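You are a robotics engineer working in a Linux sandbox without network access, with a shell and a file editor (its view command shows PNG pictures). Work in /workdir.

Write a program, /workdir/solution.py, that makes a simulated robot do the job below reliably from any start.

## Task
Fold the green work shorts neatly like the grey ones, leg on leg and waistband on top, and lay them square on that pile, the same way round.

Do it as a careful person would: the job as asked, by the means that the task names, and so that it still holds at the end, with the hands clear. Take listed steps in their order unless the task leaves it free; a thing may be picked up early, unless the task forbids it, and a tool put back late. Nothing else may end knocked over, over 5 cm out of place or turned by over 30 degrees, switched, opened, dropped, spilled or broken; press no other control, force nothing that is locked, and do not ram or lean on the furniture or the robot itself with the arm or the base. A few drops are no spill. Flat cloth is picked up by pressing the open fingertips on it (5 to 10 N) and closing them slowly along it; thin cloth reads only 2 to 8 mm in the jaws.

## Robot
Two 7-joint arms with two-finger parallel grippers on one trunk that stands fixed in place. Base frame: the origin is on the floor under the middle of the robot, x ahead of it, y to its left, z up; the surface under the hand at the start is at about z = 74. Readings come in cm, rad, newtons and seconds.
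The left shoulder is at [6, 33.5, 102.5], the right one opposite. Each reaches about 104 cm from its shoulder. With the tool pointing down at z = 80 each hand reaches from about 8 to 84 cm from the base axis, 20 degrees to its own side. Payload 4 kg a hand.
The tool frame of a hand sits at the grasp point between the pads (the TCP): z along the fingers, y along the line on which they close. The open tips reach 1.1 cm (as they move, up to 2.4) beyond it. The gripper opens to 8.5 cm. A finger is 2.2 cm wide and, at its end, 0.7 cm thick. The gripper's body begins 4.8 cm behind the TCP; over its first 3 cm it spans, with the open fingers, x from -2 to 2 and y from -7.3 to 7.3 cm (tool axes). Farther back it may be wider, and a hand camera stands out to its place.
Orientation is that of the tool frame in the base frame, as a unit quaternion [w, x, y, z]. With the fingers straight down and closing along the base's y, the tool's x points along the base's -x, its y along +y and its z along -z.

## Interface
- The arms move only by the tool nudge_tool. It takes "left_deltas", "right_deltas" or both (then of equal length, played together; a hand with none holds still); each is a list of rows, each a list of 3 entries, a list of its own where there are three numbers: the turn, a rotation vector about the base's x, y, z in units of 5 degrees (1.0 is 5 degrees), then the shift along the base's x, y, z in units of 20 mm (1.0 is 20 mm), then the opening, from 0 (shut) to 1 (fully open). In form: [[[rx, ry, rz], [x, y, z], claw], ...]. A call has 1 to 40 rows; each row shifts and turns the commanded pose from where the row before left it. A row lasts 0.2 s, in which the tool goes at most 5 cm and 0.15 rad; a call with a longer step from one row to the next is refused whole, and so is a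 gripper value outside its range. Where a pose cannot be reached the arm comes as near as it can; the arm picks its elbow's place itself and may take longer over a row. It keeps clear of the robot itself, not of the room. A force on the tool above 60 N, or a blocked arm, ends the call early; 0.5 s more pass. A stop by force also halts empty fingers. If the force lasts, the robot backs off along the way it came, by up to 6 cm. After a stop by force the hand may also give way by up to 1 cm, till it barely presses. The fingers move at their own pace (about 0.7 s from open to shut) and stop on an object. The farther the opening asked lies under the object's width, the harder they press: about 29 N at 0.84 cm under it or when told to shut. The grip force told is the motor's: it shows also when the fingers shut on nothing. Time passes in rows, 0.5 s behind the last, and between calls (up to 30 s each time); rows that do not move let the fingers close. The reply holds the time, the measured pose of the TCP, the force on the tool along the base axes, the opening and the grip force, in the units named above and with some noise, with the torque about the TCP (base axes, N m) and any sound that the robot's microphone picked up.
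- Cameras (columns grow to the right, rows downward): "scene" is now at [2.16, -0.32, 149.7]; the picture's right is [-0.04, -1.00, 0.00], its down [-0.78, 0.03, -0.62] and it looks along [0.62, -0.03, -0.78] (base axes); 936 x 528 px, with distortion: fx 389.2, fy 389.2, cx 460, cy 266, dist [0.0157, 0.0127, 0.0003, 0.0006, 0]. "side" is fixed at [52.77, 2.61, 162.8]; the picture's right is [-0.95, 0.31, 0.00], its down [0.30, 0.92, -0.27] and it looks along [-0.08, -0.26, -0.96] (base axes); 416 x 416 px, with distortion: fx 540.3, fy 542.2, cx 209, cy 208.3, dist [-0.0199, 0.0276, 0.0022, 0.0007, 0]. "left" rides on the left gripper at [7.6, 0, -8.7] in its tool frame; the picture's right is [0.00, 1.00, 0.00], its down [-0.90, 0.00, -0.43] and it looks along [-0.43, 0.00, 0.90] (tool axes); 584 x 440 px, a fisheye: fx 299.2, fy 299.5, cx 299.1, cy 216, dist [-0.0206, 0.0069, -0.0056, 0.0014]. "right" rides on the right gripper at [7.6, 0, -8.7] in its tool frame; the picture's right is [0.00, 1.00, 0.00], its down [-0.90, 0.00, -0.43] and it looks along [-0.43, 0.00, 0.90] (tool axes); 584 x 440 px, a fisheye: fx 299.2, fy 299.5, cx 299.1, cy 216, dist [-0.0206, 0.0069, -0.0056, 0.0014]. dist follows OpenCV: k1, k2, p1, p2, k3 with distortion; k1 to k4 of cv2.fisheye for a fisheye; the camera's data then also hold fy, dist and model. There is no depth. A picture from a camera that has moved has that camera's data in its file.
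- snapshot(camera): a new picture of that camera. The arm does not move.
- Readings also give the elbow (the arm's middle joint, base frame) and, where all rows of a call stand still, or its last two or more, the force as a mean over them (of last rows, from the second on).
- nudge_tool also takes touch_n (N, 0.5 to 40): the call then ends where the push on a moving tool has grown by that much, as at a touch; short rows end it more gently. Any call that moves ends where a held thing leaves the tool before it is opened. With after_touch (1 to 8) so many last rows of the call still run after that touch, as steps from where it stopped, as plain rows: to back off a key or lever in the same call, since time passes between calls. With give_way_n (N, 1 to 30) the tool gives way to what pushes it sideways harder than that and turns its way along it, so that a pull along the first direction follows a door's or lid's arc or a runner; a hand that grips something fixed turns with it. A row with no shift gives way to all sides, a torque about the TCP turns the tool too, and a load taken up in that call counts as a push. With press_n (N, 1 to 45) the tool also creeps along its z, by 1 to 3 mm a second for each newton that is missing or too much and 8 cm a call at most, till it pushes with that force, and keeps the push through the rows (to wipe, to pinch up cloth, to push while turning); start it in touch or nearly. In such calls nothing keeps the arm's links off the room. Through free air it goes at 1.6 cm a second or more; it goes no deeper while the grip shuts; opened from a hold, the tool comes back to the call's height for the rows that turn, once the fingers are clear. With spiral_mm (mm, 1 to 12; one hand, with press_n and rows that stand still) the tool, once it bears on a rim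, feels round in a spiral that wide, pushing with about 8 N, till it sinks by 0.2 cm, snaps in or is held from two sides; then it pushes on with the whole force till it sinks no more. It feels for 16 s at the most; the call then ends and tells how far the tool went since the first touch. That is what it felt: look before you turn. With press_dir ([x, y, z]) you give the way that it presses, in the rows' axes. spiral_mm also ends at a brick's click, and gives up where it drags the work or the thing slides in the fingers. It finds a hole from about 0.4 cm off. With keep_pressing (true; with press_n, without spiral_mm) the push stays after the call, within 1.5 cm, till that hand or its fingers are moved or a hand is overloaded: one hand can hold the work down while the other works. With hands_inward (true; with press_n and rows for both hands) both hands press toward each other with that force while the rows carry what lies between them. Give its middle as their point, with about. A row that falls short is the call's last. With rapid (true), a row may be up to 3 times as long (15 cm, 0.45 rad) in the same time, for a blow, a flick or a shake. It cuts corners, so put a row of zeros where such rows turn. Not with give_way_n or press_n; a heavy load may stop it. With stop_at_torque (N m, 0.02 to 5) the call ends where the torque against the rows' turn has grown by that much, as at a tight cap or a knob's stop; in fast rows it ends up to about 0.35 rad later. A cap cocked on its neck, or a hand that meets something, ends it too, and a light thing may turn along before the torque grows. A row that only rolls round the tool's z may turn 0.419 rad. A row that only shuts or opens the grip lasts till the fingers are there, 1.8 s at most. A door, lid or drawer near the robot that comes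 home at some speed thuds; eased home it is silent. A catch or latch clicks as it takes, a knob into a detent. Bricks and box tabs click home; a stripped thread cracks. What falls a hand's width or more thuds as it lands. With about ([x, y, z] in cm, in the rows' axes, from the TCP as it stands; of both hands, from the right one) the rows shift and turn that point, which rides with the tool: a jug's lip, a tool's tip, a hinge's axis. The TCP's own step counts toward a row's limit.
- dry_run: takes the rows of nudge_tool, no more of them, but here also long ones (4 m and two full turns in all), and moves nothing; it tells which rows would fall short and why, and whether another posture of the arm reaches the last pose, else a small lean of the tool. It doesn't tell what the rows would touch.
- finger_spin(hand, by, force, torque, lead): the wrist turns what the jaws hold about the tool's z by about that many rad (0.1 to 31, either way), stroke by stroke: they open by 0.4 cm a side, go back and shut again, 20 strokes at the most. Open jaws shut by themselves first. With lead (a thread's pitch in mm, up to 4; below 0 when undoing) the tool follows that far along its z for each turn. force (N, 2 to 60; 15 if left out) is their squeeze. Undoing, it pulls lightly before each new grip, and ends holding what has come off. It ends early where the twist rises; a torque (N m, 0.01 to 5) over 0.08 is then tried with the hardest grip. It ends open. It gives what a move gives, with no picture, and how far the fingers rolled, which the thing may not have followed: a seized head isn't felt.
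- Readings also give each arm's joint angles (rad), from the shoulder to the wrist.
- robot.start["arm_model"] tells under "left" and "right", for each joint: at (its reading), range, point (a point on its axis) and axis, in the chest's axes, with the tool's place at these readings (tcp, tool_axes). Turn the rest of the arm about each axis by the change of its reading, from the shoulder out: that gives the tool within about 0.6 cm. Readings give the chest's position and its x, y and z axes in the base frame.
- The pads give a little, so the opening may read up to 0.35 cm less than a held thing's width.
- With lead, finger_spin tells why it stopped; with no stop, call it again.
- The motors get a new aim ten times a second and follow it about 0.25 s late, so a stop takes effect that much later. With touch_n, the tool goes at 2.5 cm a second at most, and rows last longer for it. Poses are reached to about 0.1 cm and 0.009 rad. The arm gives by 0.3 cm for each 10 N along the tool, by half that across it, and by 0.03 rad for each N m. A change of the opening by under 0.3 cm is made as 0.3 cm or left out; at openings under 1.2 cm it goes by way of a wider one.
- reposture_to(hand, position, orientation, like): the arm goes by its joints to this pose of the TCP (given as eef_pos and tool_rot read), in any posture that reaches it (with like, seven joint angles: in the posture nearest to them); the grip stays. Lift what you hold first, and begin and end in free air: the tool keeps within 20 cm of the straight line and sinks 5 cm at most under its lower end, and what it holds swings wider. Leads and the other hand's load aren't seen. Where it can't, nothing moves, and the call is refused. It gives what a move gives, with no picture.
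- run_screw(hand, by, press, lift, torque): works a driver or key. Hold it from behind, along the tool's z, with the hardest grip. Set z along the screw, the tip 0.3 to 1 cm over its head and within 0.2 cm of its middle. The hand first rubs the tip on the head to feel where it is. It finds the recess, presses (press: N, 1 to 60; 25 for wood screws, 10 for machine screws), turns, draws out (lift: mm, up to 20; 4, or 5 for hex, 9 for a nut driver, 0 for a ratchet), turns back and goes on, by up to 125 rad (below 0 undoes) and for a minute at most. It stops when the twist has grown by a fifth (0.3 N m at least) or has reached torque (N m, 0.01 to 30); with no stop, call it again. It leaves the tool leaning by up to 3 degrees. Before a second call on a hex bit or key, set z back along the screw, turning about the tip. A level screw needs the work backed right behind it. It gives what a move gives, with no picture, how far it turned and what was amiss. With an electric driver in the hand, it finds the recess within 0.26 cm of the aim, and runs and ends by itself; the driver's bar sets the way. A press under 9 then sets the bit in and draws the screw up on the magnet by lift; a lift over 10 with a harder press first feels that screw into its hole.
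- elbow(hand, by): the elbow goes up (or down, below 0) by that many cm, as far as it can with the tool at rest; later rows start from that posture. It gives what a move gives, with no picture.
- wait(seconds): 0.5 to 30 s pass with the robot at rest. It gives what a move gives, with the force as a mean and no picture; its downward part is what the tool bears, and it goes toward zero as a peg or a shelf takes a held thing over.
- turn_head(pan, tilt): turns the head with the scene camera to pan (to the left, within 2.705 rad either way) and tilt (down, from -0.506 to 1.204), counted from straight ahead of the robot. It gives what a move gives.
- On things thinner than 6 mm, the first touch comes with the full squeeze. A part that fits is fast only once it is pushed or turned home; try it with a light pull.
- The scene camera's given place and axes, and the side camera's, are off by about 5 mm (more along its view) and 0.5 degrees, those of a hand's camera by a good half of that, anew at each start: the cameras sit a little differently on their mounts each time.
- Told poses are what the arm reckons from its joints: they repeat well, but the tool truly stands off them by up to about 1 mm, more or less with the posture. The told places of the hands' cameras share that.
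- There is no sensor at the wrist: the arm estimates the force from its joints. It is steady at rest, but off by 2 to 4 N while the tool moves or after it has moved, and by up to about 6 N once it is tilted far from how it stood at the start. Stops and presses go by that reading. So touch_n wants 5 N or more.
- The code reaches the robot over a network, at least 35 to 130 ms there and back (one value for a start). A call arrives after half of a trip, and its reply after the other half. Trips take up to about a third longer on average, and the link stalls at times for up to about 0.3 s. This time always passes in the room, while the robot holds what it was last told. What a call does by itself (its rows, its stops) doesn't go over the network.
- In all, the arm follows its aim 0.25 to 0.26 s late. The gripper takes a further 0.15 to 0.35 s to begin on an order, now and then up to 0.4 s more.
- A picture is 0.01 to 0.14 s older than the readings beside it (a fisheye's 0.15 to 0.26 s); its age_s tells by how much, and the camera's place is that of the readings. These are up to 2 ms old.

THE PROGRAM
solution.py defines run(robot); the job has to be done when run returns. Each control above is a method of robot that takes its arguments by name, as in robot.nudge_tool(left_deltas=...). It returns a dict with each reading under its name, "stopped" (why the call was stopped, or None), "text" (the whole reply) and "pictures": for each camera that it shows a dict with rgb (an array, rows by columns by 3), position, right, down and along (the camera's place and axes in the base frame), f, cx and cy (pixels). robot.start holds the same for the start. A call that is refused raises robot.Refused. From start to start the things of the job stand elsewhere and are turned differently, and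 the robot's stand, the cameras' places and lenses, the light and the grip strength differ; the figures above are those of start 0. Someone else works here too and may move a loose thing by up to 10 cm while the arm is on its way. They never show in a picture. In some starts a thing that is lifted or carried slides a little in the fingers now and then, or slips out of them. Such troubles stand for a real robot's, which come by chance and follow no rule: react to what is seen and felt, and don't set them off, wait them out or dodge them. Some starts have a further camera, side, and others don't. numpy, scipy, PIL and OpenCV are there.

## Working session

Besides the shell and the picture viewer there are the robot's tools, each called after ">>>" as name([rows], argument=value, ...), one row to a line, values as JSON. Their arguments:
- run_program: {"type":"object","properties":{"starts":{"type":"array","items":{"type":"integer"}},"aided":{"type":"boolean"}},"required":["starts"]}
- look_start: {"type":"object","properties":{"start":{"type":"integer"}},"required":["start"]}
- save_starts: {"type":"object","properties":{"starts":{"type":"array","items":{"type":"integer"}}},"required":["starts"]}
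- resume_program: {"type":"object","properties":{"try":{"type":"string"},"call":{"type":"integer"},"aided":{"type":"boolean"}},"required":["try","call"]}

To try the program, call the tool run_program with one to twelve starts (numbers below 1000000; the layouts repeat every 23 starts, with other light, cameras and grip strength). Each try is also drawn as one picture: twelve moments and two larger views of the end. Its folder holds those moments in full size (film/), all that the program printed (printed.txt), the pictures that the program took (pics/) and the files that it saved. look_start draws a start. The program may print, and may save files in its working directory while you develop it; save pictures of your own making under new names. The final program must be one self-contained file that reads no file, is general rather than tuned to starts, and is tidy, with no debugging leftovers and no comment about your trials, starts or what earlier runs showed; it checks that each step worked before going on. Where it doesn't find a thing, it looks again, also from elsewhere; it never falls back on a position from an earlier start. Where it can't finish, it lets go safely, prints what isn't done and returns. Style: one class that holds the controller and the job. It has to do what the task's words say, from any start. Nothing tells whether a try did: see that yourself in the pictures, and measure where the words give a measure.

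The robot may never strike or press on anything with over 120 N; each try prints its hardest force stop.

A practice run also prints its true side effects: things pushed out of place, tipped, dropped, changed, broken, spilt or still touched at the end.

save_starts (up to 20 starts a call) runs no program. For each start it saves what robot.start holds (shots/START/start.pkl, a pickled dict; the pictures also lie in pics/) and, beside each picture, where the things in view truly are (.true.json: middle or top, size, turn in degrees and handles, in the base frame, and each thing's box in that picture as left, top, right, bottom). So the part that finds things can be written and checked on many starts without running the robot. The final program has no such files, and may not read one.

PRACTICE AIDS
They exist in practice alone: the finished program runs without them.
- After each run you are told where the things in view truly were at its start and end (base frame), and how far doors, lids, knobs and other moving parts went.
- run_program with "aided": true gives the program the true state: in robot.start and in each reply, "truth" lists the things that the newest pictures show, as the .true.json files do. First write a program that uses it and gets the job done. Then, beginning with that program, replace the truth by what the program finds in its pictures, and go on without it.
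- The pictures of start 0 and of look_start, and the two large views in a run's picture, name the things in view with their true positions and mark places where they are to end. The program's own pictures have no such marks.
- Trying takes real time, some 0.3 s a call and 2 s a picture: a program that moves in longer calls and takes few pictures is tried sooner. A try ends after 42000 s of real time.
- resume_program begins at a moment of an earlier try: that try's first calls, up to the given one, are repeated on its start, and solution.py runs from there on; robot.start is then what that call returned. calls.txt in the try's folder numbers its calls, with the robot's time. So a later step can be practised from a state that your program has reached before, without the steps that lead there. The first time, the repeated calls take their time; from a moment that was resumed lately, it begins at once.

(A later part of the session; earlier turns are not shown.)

```bash
cd /workdir; cat dev/src/40_fold.py dev/src/90_job.py
```

```text
    # ----------------------------------------------------------------- folding

    def lay_leg(self):
        """Held by one side seam, the shorts hang open: swing the lower leg out and trail it on the
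        table until it lies flat. Raising the hem first makes the waistband hang straight."""
        crease, (runway, far) = self.crease, self.runway(self.crease)
        self.carry([self.bar(self.work, 22, 0, 137, SEAM, 15)], back=80, rest=4)
        self.carry([self.bar(runway, far - 1, 0, 138, SEAM, 2), self.bar(runway, far - 2, 0, 129, SEAM),
                    self.bar(runway, 0.7 * far, 0, 121, SEAM),
                    self.bar((self.out_of(runway, [18, 2]), crease[1] - 18), 0, 0, 106, SEAM, 4),
                    self.bar(crease, -9, 0, TABLE + 20, SEAM, 10)], back=80)

    def turn_over(self):
        """Change to the corners of the other leg, which lie flat and can be taken by their very tips."""
        self.lay_leg()
        return self.take_seam

    def take_seam(self):
        self.carry([self.bar(self.crease, -4, 0, TABLE + 4, SEAM - 2)], back=80)
        self.release(HANDS)
        self.pinch_tips({hand: (self.out_of(self.crease, CORNER[hand]), self.crease[1] - 135 * side) for hand, side in SIDE.items()},
                        opening=4.6, inside=1.2, reverse=30)
        self.move({hand: self.raised(self.pose_now(hand), 4) for hand in HANDS})
        self.note("span", self.span())
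        return self.lay_again if abs(self.span() - SEAM - 1) < 3 else self.stretch

    def lay_again(self):
        self.carry([self.bar((self.crease[0], self.crease[1] + 8), 14, 0, 100, SEAM, 8), self.bar(self.work, 20, 0, 122, SEAM, 12)], back=80)
        self.lay_leg()
        return self.fold_legs

    def leg_between(self, waist, hem):
        """The frame of a leg whose outer corners are at these points."""
        yaw = self.bearing(hem - waist) - self.bearing(LEG[6] - LEG[1])
        return self.out_of(((waist + hem) / 2, yaw), -(LEG[1] + LEG[6]) / 2), yaw

    def fold_legs(self):
        """Lay the held leg on the other, the waist corner first, so that the curved seam rolls out flat."""
        def go(left, right):
            self.move({hand: [self.holding(hand, self.spot(self.leg, down, out, TABLE + height), self.leg[1] - 90 + 45 * SIDE[hand])
                              for down, out, height in path] for hand, path in zip(HANDS, (left, right))}, pace=3)

        corners = {hand: self.out_of(self.crease, CORNER[hand]) for hand in HANDS}
        self.leg = self.leg_between(*corners.values())
        go([(1.5, 0, 14), (1, 5, 13), (1, 9, 12)], [(45, 0, 25), (44.5, 8, 22), (44, 17, 18)])
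        shapes = {hand: self.close_view(hand, corners[hand], 30) for hand in HANDS}
        waist, hem = (self.tip_of(shapes[hand], near=corners[hand], within=12)[0] for hand in HANDS)
        self.leg = self.leg_between(waist, hem)
        hem_line = self.depth_in(shapes["right"], self.out_of(self.leg, np.linspace(LEG[6], LEG[7], 7)[1:5]))
        self.note("close", self.into(self.crease, waist), self.into(self.crease, hem), np.linalg.norm(waist - hem), hem_line)
        if np.linalg.norm(waist - hem) < SEAM + 1 or hem_line.min() < -2.2:
            print("The lower leg doesn't lie flat.")
            return self.lay_again if self.tries["lay_again"] % 3 else self.stretch
        go([(1, 15.3, 6.5)] + [(1, 16.8, 1.6)] * 3, [(43.3, 25, 13), (39.5, 25.5, 11), (41, 27, 6), (44, 28, 1.6)])
        self.release(HANDS)
        return self.check_legs

    def check_legs(self):
        """See whether the legs lie on each other; if not, lift the upper one again."""
        self.park()
        self.measure_pile(self.out_of(self.pile["frame"], [12, -13]))
        shape = self.inspect("right", "green", self.out_of(self.leg, [24, 14]), TABLE + 0.7, self.leg[1] + 90)
        self.leg, depths = self.fit_leg(shape, self.leg)
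        self.note("half", shape["area"], *[np.array([depth.min(), depth.max()]) for depth in depths])
        misfit = abs(np.hstack(depths)).max()
        if misfit < 2.3:
            return self.take_middle
        print("The legs don't lie evenly on each other.")
        if misfit > 8:
            return self.take_corner
        self.pinch_tips({"left": (self.out_of(self.leg, LEG[1]), self.leg[1] - 45), "right": (self.out_of(self.leg, LEG[6]), self.leg[1] - 135)},
                        opening=4.0, inside=3.0, reverse=30)
        return self.stretch

    def take_middle(self):
        """Pinch both legs at each end of the line of the second fold; lifted there, they hang folded.
        The left hand turns and leans as far as it must to keep out of the right arm's way."""
        down, outward, options = self.pile["length"] - 1.0, self.leg[1] + 90, []
        right = self.touch_pose("right", self.out_of(self.leg, [down, 25.0]), outward, WIDE, 1.0, give=25)
        for turn, lean in itertools.product(range(0, 61, 10), (20, 35, 50)):
            with contextlib.suppress(RuntimeError):
                left = self.touch_pose("left", self.out_of(self.leg, [down, INSET]), outward - turn, WIDE, 1.0, give=0, preferred=lean, reverse=99)
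                options.append((turn + 0.7 * lean + 10 * max(0, 19 - self.gap_between({"left": left, "right": right})), left))
        if not options:
            raise RuntimeError("the left hand cannot get at the fold")
        poses = {"left": min(options, key=lambda option: option[0])[1], "right": right}
        self.note("middle", self.wrap(poses["left"][3] - outward), np.linalg.norm(poses["left"][4:]), self.gap_between(poses))
        self.opening.update(left=WIDE, right=WIDE)
        for hand in reversed(HANDS):
            self.travel({hand: self.raised(poses[hand], 6)})
        self.shut_on_cloth(poses, 8.0)
        self.held = {hand: outward + 90 * (SIDE[hand] - 1) - pose[3] for hand, pose in poses.items()}
        self.check_hold()
        return self.lay_on_pile

    def lay_on_pile(self):
        """Carry the folded shorts over and trail them onto the pile, waistband first; where the
        pile is far from the left arm, they come in on a curve."""
        def ridge(frame, ahead, height):
            return self.bar(frame, ahead, -span / 2, height, span)

        left, right = (self.pose_now(hand)[:2] for hand in HANDS)
        span, pile = self.span() - 1, self.pile["frame"]
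        start, corner = (left, self.bearing(left - right) - 90), self.out_of(pile, [WIDE / 2 - 0.5, -INSET - 0.5])
        toward = -self.unit(self.away("left", corner))
        corner = corner + toward * next((way for way in np.arange(0, 3, 0.25) if self.in_reach("left", [*corner + way * toward, PILE + 2.3])), 3)
        swing = next((swing for swing in range(0, 60, 2) if self.in_reach("left", self.spot((corner, pile[1] + swing), 23.5, 0, 102))), 60)
        runway = (corner, pile[1] + swing)
        self.note("swing", swing, self.into(pile, corner))
        over = self.out_of(runway, [25, 0])
        self.carry([ridge(start, 0, 77)], leans={hand: np.linalg.norm(self.pose_now(hand)[4:]) for hand in HANDS})
        self.carry([ridge((left + share * (over - left), start[1] + share * self.wrap(runway[1] - start[1])), 0, height)
                    for share, height in ((0, 90), (0.2, 102), (0.5, 105), (0.75, 105), (1, 105))],
                   leans={"left": 50, "right": 8}, pace=3.5, rest=3)
        cells = self.silhouette()
        self.note("parcel", cells[:, 0].max(), len(cells) / 4)
        if cells[:, 0].max() > self.pile["length"] + 5:
            raise RuntimeError("the fold has fallen open")
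        self.carry([ridge(runway, 25, 101.5), ridge(runway, 16, 93.7), ridge((corner, pile[1] + swing / 2), 6, 87),
                    ridge((corner, pile[1]), 0, PILE + 2.3)], leans={"left": 30, "right": 8}, pace=3)
        self.release(HANDS)
        return self.check_pile

    def check_pile(self):
        """Measure how the shorts lie on the pile; begin again if they aren't square on it."""
        pile = self.pile["frame"]
        self.park()
        self.opening["right"] = JAW
        shape = self.inspect("right", "green", self.out_of(pile, [13, -14]), PILE + 1.2, pile[1])
        parcel = self.measure_parcel(shape, pile[1])
        outline, own = self.into(pile, shape["edge"]), self.into(parcel["frame"], shape["edge"])
        edges = np.array([outline.min(0) - [0, -self.pile["width"] - 0.5], outline.max(0) - [self.pile["length"] + 1, 0.3]])
        sticking_out = max(-own[:, 0].min(), own[:, 1].max(), own[:, 0].max() - parcel["length"])
        self.note("final", self.into(pile, parcel["frame"][0]), parcel["frame"][1] - pile[1], parcel["length"], parcel["width"], parcel["skew"],
                  "edges", edges, "out", sticking_out, shape["area"])
        if abs(edges).max() > 2.3 or abs(edges[1] - edges[0]).max() > 2.4 or sticking_out > 1.5 or abs(parcel["skew"]) > 7:
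            raise RuntimeError("the shorts don't lie square on the pile")
        return None

    # --------------------------------------------------------------------- job

    def note(self, *values):
        pass

    def do(self, step):
        return step()

    def recover(self):
        """Go on from whatever the hands still hold."""
        if self.crease is None:
            return self.survey
        empty = [hand for hand in HANDS if hand not in self.held]
        if empty:
            self.release(empty)
        return self.take_lowest if self.held else self.take_corner

    def run(self):
        step, setbacks = self.survey, 0
        while step and setbacks < 12 and sum(self.tries.values()) < 100:
            self.tries[step.__name__] += 1
            try:
                step = self.do(step)
            except RuntimeError as trouble:
                print(f"Setback: {trouble}.")
                step, setbacks = self.recover, setbacks + 1
        if step:
            print("Not done: the green shorts don't lie neatly folded on the pile.")
        for last in ([self.put_down] if self.held else []) + [lambda: self.release(HANDS), self.park]:
            try:
                last()
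            except RuntimeError as trouble:
                print(f"While letting go: {trouble}.")


def run(robot):
    ShortsFolder(robot).run()
```

```bash
cd /workdir; cat dev/wrap.py dev/mk2.sh dev/lg.sh dev/ed.py; ls dev; ls | head -30; ls tries 2>/dev/null | tail -15
```

```text
# ======== dev wrapper
import pickle,time,json,os,glob,traceback
_LOG=open('log.txt','a')
def P(*a): print(*a,file=_LOG,flush=True)
class Spy:
    def __init__(s,r,n=0): s.r=r; s.n=n; s.start=r.start; s.Refused=r.Refused; s.t0=time.time(); s.truth={}; s.k=0; s.tag=''; s.clock=0; s.owner=None
    def __getattr__(s,name):
        def f(**k):
            r=getattr(s.r,name)(**k); s.n+=1
            for t in r.get('truth') or []:
                if t['name']=='green shorts': s.truth=t
            if name=='snapshot':
                s.k+=1; cam=k['camera']; pickle.dump(dict(r['pictures'][cam],truth=s.truth,reading={a:b for a,b in s.owner.reading.items() if a not in('pictures','truth')}),open(f'p{s.k:02d}_{cam}_{s.tag}.pkl','wb'))
                P(f'  {s.n} snap p{s.k:02d} {cam}',s.truth.get('own_corners',''),s.truth.get('top_z',''))
            else:
                s.clock=r['clock']; w=[l[:200] for l in r['text'].split('\n') if 'reach' in l or 'heard' in l or 'sound' in l or 'left the' in l or 'short' in l and 'shorts' not in l]
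                o=s.owner; wall=''
                if o.table is not None:
                    d=o.into(o.table,r['right_elbow'])[1]+o.table_width
                    if d<12: wall=f'ELBOW {d:.0f}'
                for h in HANDS:
                    j=r[h+'_joint angles']
                    if j[1]<0.1 or max(abs(j[0]),abs(j[2]),abs(j[4]),abs(j[6]))>2.95 or abs(j[5])>1.98: wall+=f' J{h[0]}{np.round(j,1).tolist()}'.replace(', ',',')
                P(f"  {s.n} t={r['clock']:.0f}/{time.time()-s.t0:.0f}",'P' if 'press_n' in k else '',*[f"{h[0]} {np.round(r[h+'_eef_pos'],1).tolist()} F{np.round(r[h+'_wrist_force']).astype(int).tolist()} g{r[h+'_finger_gap']}" for h in HANDS if h+'_deltas' in k],(r['stopped'] or '')[:150],*w,wall)
            return r
        return f
class Dev(ShortsFolder):
    def note(s,*v): P('   #',*[np.round(x,1).tolist() if isinstance(x,(float,np.ndarray,np.floating)) else x for x in v])
    def do(s,step):
        name=step.__name__; sp=s.robot; sp.tag=name; P(f'== {name} at call {sp.n} t={sp.clock:.0f}')
        pickle.dump((name,{k:v for k,v in s.__dict__.items() if k!='robot' and not callable(v)}|{'reading':{k:v for k,v in s.reading.items() if k!='pictures'}}),open(f'ck{sp.n}.pkl','wb'))
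        if name in CFG.get('stop',[]) and sp.n>CFG.get('call',-1) or sp.clock>CFG.get('until',1e9): raise SystemExit
        try: return step()
        except RuntimeError as e:
            P('!! FAIL',e); s.fails=getattr(s,'fails',0)+1
            if s.fails>CFG.get('fails',0):
                sp.snapshot(camera='scene'); raise SystemExit
            raise
def run(robot):
    sp=Spy(robot,CFG.get('call',0)); d=Dev(sp); sp.owner=d
    try:
        if 'try' in CFG:
            name,st=pickle.load(open(f"/workdir/runs/{CFG['try']}/ck{CFG['call']}.pkl",'rb')); d.__dict__.update(st); d.fails=0
            d.survey=getattr(d,CFG.get('step',name))
        d.run()
    except SystemExit: pass
    except Exception: P(traceback.format_exc()); raise
    P('END')
#!/bin/bash
# mk2.sh 'python dict or list of dicts (cycled per run)' [extra.py]
cd /workdir; cat dev/src/*.py > dev/core.py; cat dev/core.py dev/wrap.py > solution.py; echo 0 > dev/cnt
cat >> solution.py <<F
CFG=${1:-dict()}
if isinstance(CFG,list):
    _k=int(open('/workdir/dev/cnt').read()); open('/workdir/dev/cnt','w').write(str(_k+1)); CFG=CFG[_k%len(CFG)]
F
[ -n "$2" ] && cat $2 >> solution.py; python -m py_compile solution.py
#!/bin/bash
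# brief logs of a run: lg.sh 034 [starts]
r=$1; shift; ds=""; if [ $# -eq 0 ]; then ds=$(ls -d runs/${r}_*); else for s in $@; do ds="$ds runs/${r}_start$s"; done; fi
for d in $ds; do echo "#### $d"; python - $d/log.txt <<'P'
import sys,re
L=open(sys.argv[1]).read().split('\n'); out=''
for i,l in enumerate(L):
    if l.startswith('=='): out+='\n'+l.replace(' at call','')[3:]+':'
    elif l.startswith('   #'): out+=' |'+l[4:].replace(', ',',')
    elif l.startswith('!!') or 'Error' in l or 'File' in l or l=='END': out+='\n   '+l
    elif ' P ' in l and ' P ' not in L[min(i+1,len(L)-1)]: out+=' g='+'/'.join(re.findall(r'g([\d.]+)',l))
    if re.match(r'  \d+ t=',l):
        t=re.sub(r'^  \d+ t=\S+ ','',re.sub(r'.*g[\d.]+ ','',l)).strip()
        if t and 'changed by as much' not in t: out+=' <'+l.split()[0]+' '+t[:130]+'>'
print(out[1:])
P
done
def sub(f,a,b):
    f='/workdir/dev/src/'+{'h':'00_head','m':'10_motion','s':'20_sight','p':'30_spread','f':'40_fold','j':'90_job'}[f]+'.py'
    s=open(f).read(); assert s.count(a)==1,(f,a,s.count(a)); open(f,'w').write(s.replace(a,b))
def method(f,name,text):
    """replace a whole method"""
    import re
    f='/workdir/dev/src/'+{'h':'00_head','m':'10_motion','s':'20_sight','p':'30_spread','f':'40_fold','j':'90_job'}[f]+'.py'
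    s=open(f).read(); a=s.index(f'    def {name}('); m=re.search(r'\n(    def |    @|    # ---|\ndef )',s[a:]); b=a+m.start()+1 if m else len(s)
    open(f,'w').write(s[:a]+(text.strip('\n')+'\n\n' if text else '')+s[b:])
a.py
arms.py
cnt
cnt_e17
cnt_e18
cnt_e21
col.py
core.py
crop.py
e1.py
e10.py
e11.py
e12.py
e13.py
e14.py
e15.py
e16.py
e17.py
e18.py
e19.py
e2.py
e20.py
e21.py
e22.py
e23.py
e3.py
e4.py
e5.py
e6.py
e7.py
e8.py
e9.py
ed.py
frames.py
geo.py
grips.py
lg.sh
lib.py
mk.sh
mk2.sh
mock.py
mock_shapes.py
mont.py
raw.py
sheet.py
sil.py
src
src_v1
src_v2
t_col.py
t_fin.py
t_gap.py
t_low.py
t_survey.py
t_tab.py
tables.pkl
top.py
v.sh
wrap.py
x1.py
x2.py
x3.py
x4.py
x5.py
x6.py
x7.py
z.py
__pycache__
dev
out
pics
runs
shots
solution.py
start0
```

```bash
cd /workdir; bash dev/lg.sh 064 | sed -E 's/<[0-9]+ J[^>]*>//g' | cut -c1-220
```

```text
#### runs/064_start0
survey 0 t=0: | work [10.0,-33.4] 4.0 54.0 pile [11.7,-60.8] 1.0
take_corner 5 t=9: | tip [68.6,-3.9] [67.8,-3.7] -158.1 g=0.6
take_lowest 16 t=27: <20 stopped in row 6 (left hand): the held thing left the tool; the commanded pose is now the measured one stopped in row 6 (left hand>
   !! FAIL the left hand has no cloth
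recover 20 t=36:
take_corner 21 t=37: | tip [87.4,-15.2] [87.0,-15.0] -147.9 g=0.63
take_lowest 32 t=58: | tip [78.8,-18.9] [79.2,-18.9] 163.9 g=0.33
stretch 44 t=84: | drape 43.0 9.5 42.5 24.5 1274.2 | drape 51.6 7.0 37.5 21.5 1355.5
take_apex 50 t=92: | tip [71.0,17.3] [70.8,19.5] -157.7 g=0.45
stretch 60 t=112: <62 stopped in row 22 (right hand): the arm was blocked; the commanded pose is now the measured one>
   !! FAIL a move fell 8 cm short (stopped in row 22 (right hand): the arm was blocked; the commanded pose is now the measured one)
recover 62 t=118:
take_lowest 62 t=118: | tip [74.0,2.3] [73.2,1.9] -108.3 g=0.45
stretch 76 t=143: | drape 43.0 14.5 40.0 34.5 1308.2 | drape 55.0 9.0 37.0 38.5 1490.5
take_waist 82 t=153: | tip [75.2,12.5] [72.0,16.9] -112.2 | tip [72.0,16.9] [72.0,16.9] -111.4 g=0.69
stretch 94 t=176: | drape 43.0 11.5 45.5 18.5 1206.8 | drape 53.5 8.0 44.0 16.5 1237.2
take_apex 100 t=186: | tip [87.0,13.7] [86.0,13.5] -148.1 g=0.33
stretch 110 t=209: | drape 43.0 -2.0 53.0 21.5 1508.5
turn_over 114 t=218:
take_seam 116 t=228: | tip [55.6,16.4] [51.8,15.4] -124.8 [77.0,-24.5] [77.0,-24.7] 138.4 | tip [51.8,15.4] [51.4,15.2] -124.1 g=0.36/0.21 | span 45.9
lay_again 128 t=246:
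fold_legs 131 t=259: | close [17.3,24.6] [31.9,-19.5] 46.5 [-0.1,-0.4,-0.7,-1.3]
check_legs 136 t=266: | half 1125.5 [0.1,1.9] [0.6,0.9] [-0.6,0.5] [-1.4,-0.5] [-1.5,0.5] [0.8,1.3] [-0.4,0.4] [-1.4,0.3] [-0.6,0.4]
take_middle 141 t=276: | middle -30.0 35.0 20.2 g=0.48/0.93
lay_on_pile 146 t=289: | swing 0 [3.5,-2.8] | parcel 22.5 570.0
check_pile 152 t=304: | final [0.7,0.6] -0.0 27.3 29.6 1.0 edges [[0.2,1.1],[0.9,0.6]] out 0.7 727.3
   END
#### runs/064_start18
survey 0 t=0: | work [11.0,-33.1] 0.0 53.0 pile [11.0,-60.1] 0.8
take_corner 5 t=10: | tip [69.0,38.2] [68.4,37.8] -141.0 g=0.31
take_lowest 16 t=27: | tip [81.8,10.4] [80.0,9.2] 142.3 g=0.36
stretch 28 t=48: | drape 43.0 12.5 48.5 26.0 1256.8 | drape 54.4 8.0 45.0 22.5 1358.2
take_apex 34 t=57: | tip [77.6,31.4] [75.8,30.8] -157.5 g=0.29
stretch 44 t=79: | drape 43.1 -1.0 51.0 19.0 1422.0
turn_over 48 t=87:
take_seam 50 t=97: | tip [49.2,41.8] [47.6,40.4] -99.7 [86.0,13.8] [85.2,13.8] 174.3 g=0.48/0.29 | span 44.4
lay_again 60 t=114:
fold_legs 63 t=126: | close [14.2,23.6] [26.4,-22.3] 47.5 [0.1,-0.5,-1.4,-0.9]
check_legs 68 t=135: | half 1200.5 [0.1,1.4] [0.6,1.1] [0.7,1.1] [-0.2,0.6] [-0.6,0.8] [0.5,0.7] [-0.2,2.0] [-0.1,0.6] [-0.2,1.2]
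take_middle 73 t=143: | middle -50.0 35.0 17.3 g=0.65/0.72
lay_on_pile 78 t=158: | swing 0 [3.5,-2.8] | parcel 20.0 526.5
check_pile 84 t=172: | final [2.2,1.4] -2.8 26.6 32.8 -2.3 edges [[0.7,-2.2],[1.5,0.8]] out 0.9 762.0
   !! FAIL the shorts don't lie square on the pile
recover 87 t=180:
take_corner 88 t=181: | tip [100.7,-23.5] [99.7,-23.3] 152.5 g=0.6
take_lowest 99 t=199: | tip [58.4,23.6] [56.4,23.6] -66.6 g=0.79
stretch 111 t=223: | drape 42.9 1.5 13.0 8.5 447.8
take_lowest 115 t=229: | tip [59.2,17.0] [55.8,14.6] 99.4 | tip [55.8,14.6] [56.4,14.8] 103.5 g=0.36
stretch 131 t=259: | drape 40.7 -1.5 22.0 18.0 928.8
take_lowest 135 t=266: | tip [66.0,23.0] [70.6,24.6] -56.1 | tip [70.6,24.6] [70.4,24.6] -55.7 g=0.72
stretch 151 t=296: | drape 42.8 6.5 39.5 13.5 962.2 | drape 48.5 3.5 32.5 27.5 994.0
take_lowest 157 t=304: | tip [69.8,17.2] [68.2,15.8] 150.8 g=0.36
stretch 171 t=333:
   END
#### runs/064_start19
survey 0 t=0: | work [14.0,-35.5] 20.0 47.0 pile [10.7,-60.9] 0.1
take_corner 5 t=11: | tip [62.6,-26.5] [62.0,-26.3] 159.7 g=0.32
take_lowest 16 t=28: | tip [52.8,-37.9] [53.2,-39.5] 110.3 g=0.48
stretch 28 t=55: | drape 43.0 13.0 51.0 26.0 1284.0 | drape 55.0 8.5 45.0 23.0 1421.5
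take_apex 34 t=64: | tip [83.2,-27.5] [82.8,-25.3] -177.1 g=0.36
stretch 44 t=88: | drape 42.9 0.0 52.5 22.5 1455.5
turn_over 48 t=95:
take_seam 50 t=105: | tip [49.5,-6.7] [47.5,-5.7] -121.6 [68.8,-48.6] [68.8,-48.0] 133.9 g=0.96/0.32 | span 45.6
lay_again 60 t=124:
fold_legs 63 t=136: | close [15.8,23.1] [28.6,-22.6] 47.4 [-0.6,-1.2,-2.3,-4.4]
lay_again 66 t=140:
fold_legs 69 t=153: | close [13.1,22.0] [27.6,-24.5] 48.7 [0.2,-0.9,-2.9,-5.6]
lay_again 72 t=157: 
fold_legs 75 t=169: | close [14.8,21.0] [28.8,-25.6] 48.7 [0.3,-0.7,-1.8,-4.7]
stretch 78 t=173: | drape 43.0 0.5 50.0 21.0 1750.2
turn_over 81 t=179:
take_seam 83 t=190: | tip [49.5,-6.7] [55.7,-8.9] -134.7 [68.8,-48.6] [69.6,-53.4] 135.5 | tip [55.7,-8.9] [55.3,-8.7] -134.5 [69.6,-53.4] [69.6,-53.2] 134.0 g=0.8/0.32 | span 45.0
lay_again 96 t=207:
fold_legs 99 t=219: | close [17.2,19.5] [27.6,-23.9] 44.6 [-0.8,-0.8,-1.4,-1.6]
lay_again 102 t=222:
fold_legs 105 t=235: | close [17.6,20.9] [31.1,-22.3] 45.2 [-0.9,-1.2,-1.4,-2.2]
lay_again 108 t=238:
fold_legs 111 t=250: | close [17.4,21.1] [30.6,-22.4] 45.5 [-1.0,-1.3,-1.8,-2.7]
stretch 114 t=253: | drape 43.0 4.0 56.5 23.5 1795.8
turn_over 117 t=259: 
take_seam 119 t=269: | tip [49.5,-6.7] [51.5,-8.5] -132.6 [68.8,-48.6] [70.0,-50.4] 141.7 g=0.68/0.24 | span 44.3
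lay_again 129 t=286:
fold_legs 132 t=298: | close [16.9,23.6] [28.1,-21.9] 46.8 [0.3,0.1,-0.5,-0.8]
check_legs 137 t=306: | half 1128.2 [-0.1,0.9] [0.5,0.7] [0.2,0.4] [-1.1,0.0] [-1.4,-0.3] [0.0,0.6] [-0.6,1.7] [-1.0,0.5] [-0.3,0.5]
take_middle 142 t=316: | middle -40.0 50.0 18.5 g=0.44/0.76
lay_on_pile 147 t=331:
   END
#### runs/064_start2
survey 0 t=0: | work [22.0,-35.9] 20.0 51.0 pile [11.0,-59.8] 0.6
take_corner 5 t=10: | tip [58.1,-22.6] [57.7,-22.0] 157.8 g=0.36
take_lowest 16 t=28: | tip [48.1,-35.6] [49.3,-35.8] 104.9 g=0.79
stretch 28 t=53: | drape 42.8 12.0 50.0 27.5 1365.5 | drape 54.0 8.5 46.0 24.0 1515.5
take_apex 34 t=61: | tip [75.9,-17.6] [76.7,-13.8] -158.8 | tip [76.7,-13.8] [76.7,-13.8] -156.5 g=0.33
stretch 46 t=86: | drape 42.8 -1.0 54.0 22.5 1520.2
turn_over 50 t=93: 
take_seam 52 t=104: | tip [48.8,-3.0] [46.0,-1.8] -110.0 [75.0,-41.0] [73.2,-39.4] 145.6 g=0.89/0.4 | span 44.5
lay_again 62 t=120:  
fold_legs 65 t=133: | close [15.2,22.3] [27.6,-24.1] 48.1 [0.2,-0.8,-1.9,-4.7]
lay_again 68 t=137:  
fold_legs 71 t=150: | close [14.5,22.7] [27.5,-23.9] 48.4 [0.5,-0.4,-2.1,-4.9]
lay_again 74 t=154:  
fold_legs 77 t=167: | close [15.5,22.6] [27.5,-23.7] 47.9 [0.3,-0.5,-2.1,-4.8]
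stretch 80 t=171: | drape 42.9 -0.5 56.5 20.5 1989.5
turn_over 83 t=178: 
take_seam 85 t=189: | tip [48.8,-3.0] [53.2,-3.6] -133.9 [75.0,-41.0] [74.0,-44.6] 145.4 | tip [53.2,-3.6] [53.2,-3.6] -136.2 [74.0,-44.6] [74.2,-44.4] 148.9 g=0.33/0.36 | span 44.4
lay_again 98 t=205:  
fold_legs 101 t=218: | close [15.1,22.8] [28.8,-20.9] 45.8 [-0.6,-0.7,-0.7,-0.9]
check_legs 106 t=228: | half 1129.2 [0.4,1.9] [0.3,1.0] [-0.3,0.2] [-0.8,-0.4] [-1.0,0.0] [-0.1,0.4] [-0.2,1.3] [-1.1,0.3] [-1.1,0.5]
take_middle 111 t=238: | middle -50.0 50.0 18.3 g=0.49/0.69
lay_on_pile 116 t=253: | swing 0 [3.5,-2.8] <117 stopped in row 1 (left hand): the force on the tool passed its limit at 205 N (the readings are from after the stop); the commande>
   !! FAIL a move fell 3 cm short (stopped in row 1 (left hand): the force on the tool passed its limit at 205 N (the readings are from after the stop); the commanded pose is now the measured one)
recover 117 t=253:
take_lowest 117 t=253: <119 left hand out of reach, approached as far as the arm can: row 6 (row 6: the arm would meet the other arm; short by 2.1 cm and 0.12> <120 left hand out of reach, approached as far as the arm ca
   !! FAIL a move fell 48 cm short (None)
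recover 120 t=259:
take_lowest 121 t=260: <122 left hand out of reach, approached as far as the arm can: row 1 (row 1: the arm would meet the other arm; short by 1.4 cm and 0.07>
   !! FAIL a move fell 48 cm short (None)
recover 122 t=261:
take_lowest 123 t=262: <124 left hand out of reach, approached as far as the arm can: row 1 (row 1: the arm would meet the other arm; short by 1.4 cm and 0.07>
   !! FAIL a move fell 48 cm short (None)
   END
#### runs/064_start22
survey 0 t=0: | work [15.0,-35.0] 18.0 49.0 pile [11.3,-60.0] 1.5
take_corner 5 t=10: | tip [65.7,-22.4] [65.3,-21.8] 162.9 g=0.28
take_lowest 16 t=27: | tip [59.6,-40.4] [59.6,-40.2] 138.1 g=0.4
stretch 28 t=54: | drape 43.0 16.0 49.0 26.5 1152.2 | drape 55.0 10.5 43.5 23.5 1303.5
take_apex 34 t=64: | tip [84.2,-19.4] [83.2,-14.8] -156.0 | tip [83.2,-14.8] [83.2,-15.0] -155.8 g=0.28
stretch 46 t=86: | drape 42.9 -1.0 53.5 21.0 1561.8
turn_over 50 t=95:
take_seam 52 t=105: | tip [49.3,-4.9] [47.1,-3.7] -115.7 [73.9,-44.0] [73.9,-43.2] 149.4 g=0.85/0.25 | span 45.9
lay_again 62 t=117:
fold_legs 65 t=129: | close [16.9,24.1] [29.7,-21.6] 47.5 [0.3,-0.2,-0.2,-0.5]
check_legs 70 t=138: | half 1162.0 [0.5,1.3] [0.3,0.6] [0.4,1.0] [-0.6,0.1] [-0.8,0.6] [-0.2,0.4] [0.5,1.6] [-1.1,0.0] [-0.3,0.6]
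take_middle 75 t=148: | middle -50.0 50.0 19.9 g=0.65/0.88
lay_on_pile 80 t=167: | swing 8 [3.5,-2.8] | parcel 24.0 562.8
check_pile 86 t=183: | final [1.1,2.9] -1.4 25.0 29.8 0.5 edges [[0.4,2.4],[-1.2,2.7]] out 1.0 721.8
   !! FAIL the shorts don't lie square on the pile
recover 90 t=206:
take_corner 91 t=207: | tip [62.0,-71.7] [61.2,-71.5] 145.2 g=0.8
take_lowest 102 t=223: | tip [72.0,-30.6] [71.6,-30.0] -167.3 g=0.33
stretch 114 t=246: | drape 43.0 2.5 20.0 42.5 1179.5
hand_over 118 t=253: | tip [43.8,-42.0] [42.4,-42.2] 43.1 g=0.85
take_lowest 134 t=289: | tip [67.8,-24.0] [67.8,-23.2] 148.5 g=1.07
stretch 146 t=312: | drape 43.0 8.5 37.5 23.0 1067.8 | drape 50.5 6.5 37.5 22.0 1266.8
take_apex 152 t=322: | tip [81.8,-19.0] [81.6,-18.6] 160.0 g=0.47
stretch 162 t=344:
   END
#### runs/064_start3
survey 0 t=0: | work [12.0,-34.4] 6.0 56.0 pile [11.0,-60.8] 0.9
take_corner 5 t=9: | tip [68.6,3.3] [68.0,3.3] -164.6 g=0.46
take_lowest 16 t=24: | tip [62.3,-17.0] [61.3,-17.4] 117.6 g=0.65
stretch 28 t=45: | drape 43.0 8.0 47.5 23.5 1306.5 | drape 50.1 5.0 46.5 22.0 1377.8
take_apex 34 t=55: | tip [86.9,5.8] [86.3,7.0] -169.0 g=0.46
stretch 44 t=74: | drape 43.0 -0.5 48.0 20.0 1524.0
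turn_over 48 t=82:
take_seam 50 t=93: | tip [54.3,18.4] [53.1,18.4] -117.5 [75.0,-22.9] [73.8,-23.5] 142.8 g=0.49/0.27 | span 44.8
lay_again 60 t=107:
fold_legs 63 t=119: | close [15.3,24.8] [28.5,-20.5] 47.2 [0.3,0.0,-0.5,-2.8]
lay_again 66 t=122:
fold_legs 69 t=135: | close [15.8,24.3] [28.9,-20.6] 46.7 [0.0,-0.2,-1.0,-3.4]
lay_again 72 t=138:
fold_legs 75 t=150: | close [16.4,24.2] [29.2,-20.8] 46.8 [0.1,-0.1,-0.8,-3.0]
stretch 78 t=153: | drape 42.8 1.5 56.5 23.5 1670.2
turn_over 81 t=158:
take_seam 83 t=169: | tip [54.3,18.4] [55.5,19.6] -129.3 [75.0,-22.9] [75.2,-23.5] 139.9 g=0.72/0.3 | span 45.5
lay_again 93 t=185:
fold_legs 96 t=199: | close [17.7,23.2] [30.2,-21.4] 46.3 [0.4,0.4,0.2,-0.5]
check_legs 101 t=208: | half 1096.2 [-0.0,1.4] [0.2,0.8] [-0.6,-0.1] [-1.5,-0.5] [-1.7,-0.1] [-0.1,0.1] [-0.3,0.6] [-0.9,-0.4] [-0.6,0.3]
take_middle 106 t=217: | middle -20.0 35.0 19.5 g=0.68/0.68
lay_on_pile 111 t=232: | swing 0 [3.5,-2.8] | parcel 23.0 622.0
check_pile 117 t=247: | final [-0.3,-1.2] 0.3 26.7 28.3 2.3 edges [[-0.7,0.4],[-0.6,-0.4]] out 1.1 691.2
   END
#### runs/064_start4
survey 0 t=0: | work [23.0,-34.9] 6.0 58.0 pile [11.1,-61.8] 0.9
take_corner 5 t=9: | tip [60.4,15.5] [59.4,15.7] -153.7 g=0.44
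take_lowest 16 t=29:    | tip [60.7,-7.1] [61.3,-8.7] 111.4    g=0.51 
stretch 28 t=55:  | drape 43.0 13.0 50.5 27.0 1298.5 | drape 54.9 8.5 46.0 23.5 1430.0
take_apex 34 t=64: | tip [80.3,24.7] [79.1,23.1] -160.1 g=0.4
stretch 44 t=85: | drape 43.1 -0.5 52.5 19.5 1572.2
turn_over 48 t=93:
take_seam 50 t=104: | tip [55.6,30.2] [55.4,28.0] -114.9 [80.5,-8.7] [78.3,-13.5] 140.8 | tip [78.3,-13.5] [78.3,-13.1] 152.6 g=0.47/0.44 | span 45.2
lay_again 62 t=124:
fold_legs 65 t=137: | close [14.9,24.9] [27.8,-20.1] 46.8 [-0.1,-0.2,-0.7,-1.1]
check_legs 70 t=146: | half 1099.0 [-0.5,0.9] [0.4,0.8] [-0.3,0.2] [-0.9,-0.1] [-1.1,0.1] [-0.0,0.3] [-0.8,0.8] [-1.2,0.1] [-0.7,0.6]
take_middle 75 t=154: | middle -20.0 35.0 18.8 g=0.65/1.04
lay_on_pile 80 t=168: | swing 0 [3.5,-2.8] | parcel 21.5 605.2
check_pile 86 t=184: | final [0.1,0.0] -0.1 25.0 30.2 0.2 edges [[-0.2,-0.8],[-1.1,-0.0]] out 1.0 690.7
   END
#### runs/064_start5
survey 0 t=0: | work [7.0,-31.1] 0.0 52.0 pile [12.9,-58.2] -0.0
take_corner 5 t=11: | tip [71.1,45.0] [70.7,45.2] -152.9 g=0.4
take_lowest 16 t=27: | tip [75.5,18.4] [75.1,20.2] 166.6 g=0.4
stretch 28 t=48: | drape 42.9 14.0 46.5 26.0 1269.2 | drape 55.1 8.0 45.5 22.0 1372.2
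take_apex 34 t=59: | tip [77.9,25.2] [75.7,26.2] 169.7 g=0.36
stretch 44 t=79: | drape 42.7 -1.0 23.0 20.0 1353.0
take_lowest 48 t=86: | tip [50.1,28.2] [49.3,29.8] -51.7 g=0.5
stretch 62 t=115: | drape 42.9 13.0 46.5 24.0 1137.5 | drape 55.0 8.0 44.5 19.5 1323.8
take_apex 68 t=124: | tip [76.9,31.2] [75.9,32.6] -168.1 g=0.32
stretch 78 t=144: | drape 42.9 -0.5 53.5 23.5 1451.2
turn_over 82 t=152:
take_seam 84 t=162:
   !! FAIL the cloth is not where it was
recover 88 t=172:
take_corner 89 t=173:
   !! FAIL the shorts are not in sight
recover 96 t=181:
take_corner 97 t=182:
   !! FAIL the shorts are not in sight
recover 103 t=186:
take_corner 104 t=188:
   !! FAIL the shorts are not in sight
   END
#### runs/064_start6
survey 0 t=0: | work [9.0,-32.8] 2.0 51.0 pile [11.8,-59.7] 1.4
take_corner 5 t=9: | tip [73.3,3.9] [72.9,3.9] -172.4 g=0.65
take_lowest 16 t=26: | tip [64.6,-15.1] [64.0,-15.7] 94.0 g=0.68
stretch 28 t=52: | drape 43.0 7.5 47.0 23.0 1267.5 | drape 49.4 5.5 47.0 21.5 1348.8
take_apex 34 t=61: | tip [92.0,2.5] [91.4,3.1] 165.2 g=0.76
stretch 44 t=80: | drape 43.0 0.5 48.0 19.5 1465.5
turn_over 48 t=88:
take_seam 50 t=99: | tip [64.7,20.0] [61.5,19.6] -134.2 [70.8,-25.8] [66.6,-26.8] 112.4 | tip [66.6,-26.8] [66.8,-26.6] 114.9 g=0.53/0.76 | span 44.5
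lay_again 62 t=115:
fold_legs 65 t=127: | close [14.5,24.5] [28.0,-21.2] 47.7 [0.5,0.2,-0.2,-1.4]
check_legs 70 t=136: | half 1182.6 [0.0,1.2] [0.1,0.6] [0.1,0.5] [-0.2,0.5] [-0.5,1.1] [0.7,0.9] [-0.3,1.4] [-0.2,1.3] [-0.0,1.1]
take_middle 75 t=145: | middle 0.0 20.0 21.8 g=0.99/0.99
lay_on_pile 80 t=158: | swing 0 [3.5,-2.8] | parcel 23.5 618.5
check_pile 86 t=173: | final [-0.3,-0.0] -0.8 27.1 30.0 -0.1 edges [[-0.9,-0.3],[-0.4,0.2]] out 0.7 743.5
   END
#### runs/064_start7
survey 0 t=0: | work [12.0,-33.9] 6.0 56.0 pile [10.7,-59.8] 0.6
take_corner 5 t=9: | tip [73.9,1.7] [70.9,0.5] -139.8 g=0.59
take_lowest 16 t=26: | tip [78.3,-7.6] [77.1,-7.8] 125.0 g=0.33
stretch 28 t=50: | drape 42.9 4.0 31.5 16.0 866.0
take_lowest 32 t=56: | tip [77.3,7.6] [74.9,7.6] -135.3 g=0.4
stretch 46 t=85: | drape 42.9 21.0 41.0 40.0 1040.8 | drape 55.0 16.5 42.0 42.0 1369.2
take_waist 52 t=94: | tip [88.9,18.2] [88.3,18.4] -121.0 g=0.49
stretch 62 t=112: | drape 42.9 14.0 46.0 24.0 1271.0 | drape 55.1 9.5 43.5 20.0 1221.5
take_apex 68 t=121: | tip [80.7,19.8] [78.9,20.2] -140.0 g=0.33
stretch 78 t=142: | drape 42.8 -2.0 54.0 22.5 1636.5
turn_over 82 t=151:
take_seam 84 t=162: | tip [54.5,19.4] [47.3,19.6] -104.0 [79.7,-19.2] [76.5,-17.8] 149.4 | tip [47.3,19.6] [47.5,19.6] -106.5 g=0.26/0.26 | span 45.5
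lay_again 96 t=176:
fold_legs 99 t=190: | close [17.4,22.6] [30.1,-23.0] 47.3 [0.1,0.1,-0.4,-1.3]
check_legs 104 t=197: | half 1113.2 [0.1,1.6] [-0.3,0.6] [-0.6,0.3] [-1.2,-0.7] [-1.4,0.3] [0.4,0.8] [-0.6,1.2] [-1.6,-0.9] [-0.4,0.5]
take_middle 109 t=207: | middle -30.0 35.0 19.5 g=0.4/0.79
lay_on_pile 114 t=220: | swing 0 [3.5,-2.8] | parcel 22.0 629.2
check_pile 120 t=234: | final [0.9,1.0] -0.5 25.9 29.9 -1.3 edges [[-0.0,0.4],[-0.4,0.8]] out 0.9 717.2
   END
#### runs/064_start8
survey 0 t=0: | work [13.0,-34.3] 20.0 43.0 pile [10.7,-60.5] 0.3
take_corner 5 t=10: | tip [70.0,-35.7] [68.0,-37.1] -147.8 g=0.4
take_lowest 16 t=28: | tip [67.4,-37.5] [65.2,-36.9] 126.4 g=0.64
stretch 28 t=51: | drape 42.8 0.5 39.5 21.5 1153.8
take_lowest 32 t=58:
   !! FAIL the left hand cannot get at [81.0, -31.0, 75.0]
recover 40 t=74:
take_lowest 41 t=75: | tip [80.4,-27.7] [79.6,-27.9] -159.2 g=1.0
stretch 53 t=96: | drape 42.9 11.5 43.5 36.0 1405.0 | drape 53.6 6.5 40.5 33.0 1533.0
take_apex 59 t=106: | tip [66.0,-65.5] [63.8,-65.5] 125.5 g=0.56
stretch 69 t=123: | drape 43.0 11.5 15.5 46.0 1017.2 | drape 53.5 4.5 15.5 45.0 1242.5
hand_over 75 t=132: | tip [39.8,-46.1] [39.8,-46.1] 63.9 g=0.72
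take_lowest 91 t=166: | tip [38.0,-25.9] [37.4,-26.3] 36.5 g=0.96
stretch 103 t=188: | drape 42.8 3.0 27.0 26.5 1097.2
take_lowest 107 t=195: | tip [57.6,-32.9] [56.0,-31.7] -135.7 g=1.08
stretch 121 t=222: | drape 42.9 9.5 37.0 23.0 1100.2 | drape 51.3 2.5 27.5 28.0 1266.5
take_lowest 127 t=230:
put_down 127 t=230:
take_corner 134 t=247: | tip [42.0,-33.1] [41.8,-31.7] -54.6 g=0.52
take_lowest 145 t=266: | tip [45.8,-34.7] [45.0,-34.7] 46.9 g=0.68
stretch 157 t=292: | drape 42.8 0.0 31.0 45.0 1339.2
hand_over 161 t=300: | tip [44.0,-47.1] [43.4,-46.9] 36.1 g=0.6
take_lowest 177 t=331:
   END
#### runs/064_start9
survey 0 t=0: | work [14.0,-34.1] 6.0 58.0 pile [11.6,-60.1] 0.6
take_corner 5 t=9: | tip [65.9,9.9] [65.3,10.1] -149.5 g=0.31
take_lowest 16 t=25: | tip [69.9,-6.9] [69.3,-7.1] 167.7 g=0.41
stretch 28 t=47: | drape 42.9 9.5 46.0 25.0 1261.2 | drape 51.5 6.0 45.0 23.0 1377.8
take_apex 34 t=55: | tip [84.5,13.1] [82.7,13.9] -149.7 g=0.31
stretch 44 t=75: | drape 42.9 -2.5 53.0 21.0 1455.2
turn_over 48 t=83:
take_seam 50 t=94: | tip [52.4,19.9] [51.4,20.5] -114.2 [80.0,-17.1] [79.8,-16.9] 152.4 g=0.41/0.24 | span 45.1
lay_again 60 t=110:
fold_legs 63 t=123: | close [15.8,25.3] [30.9,-19.1] 46.9 [-0.0,0.2,-0.4,-0.6]
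check_legs 68 t=132: | half 1108.4 [0.2,1.2] [0.1,0.2] [-0.1,0.6] [-1.2,-0.2] [-1.4,-0.1] [-0.2,0.3] [-0.0,1.0] [-1.6,-1.0] [-0.8,0.4]
take_middle 73 t=141: | middle -30.0 50.0 19.8 g=0.36/0.65
lay_on_pile 78 t=156: | swing 0 [3.5,-2.8] | parcel 24.0 627.2
check_pile 84 t=171: | final [1.2,1.7] -1.0 25.9 31.3 -4.9 edges [[0.4,-0.4],[-0.1,1.6]] out 0.5 730.4
   END
```

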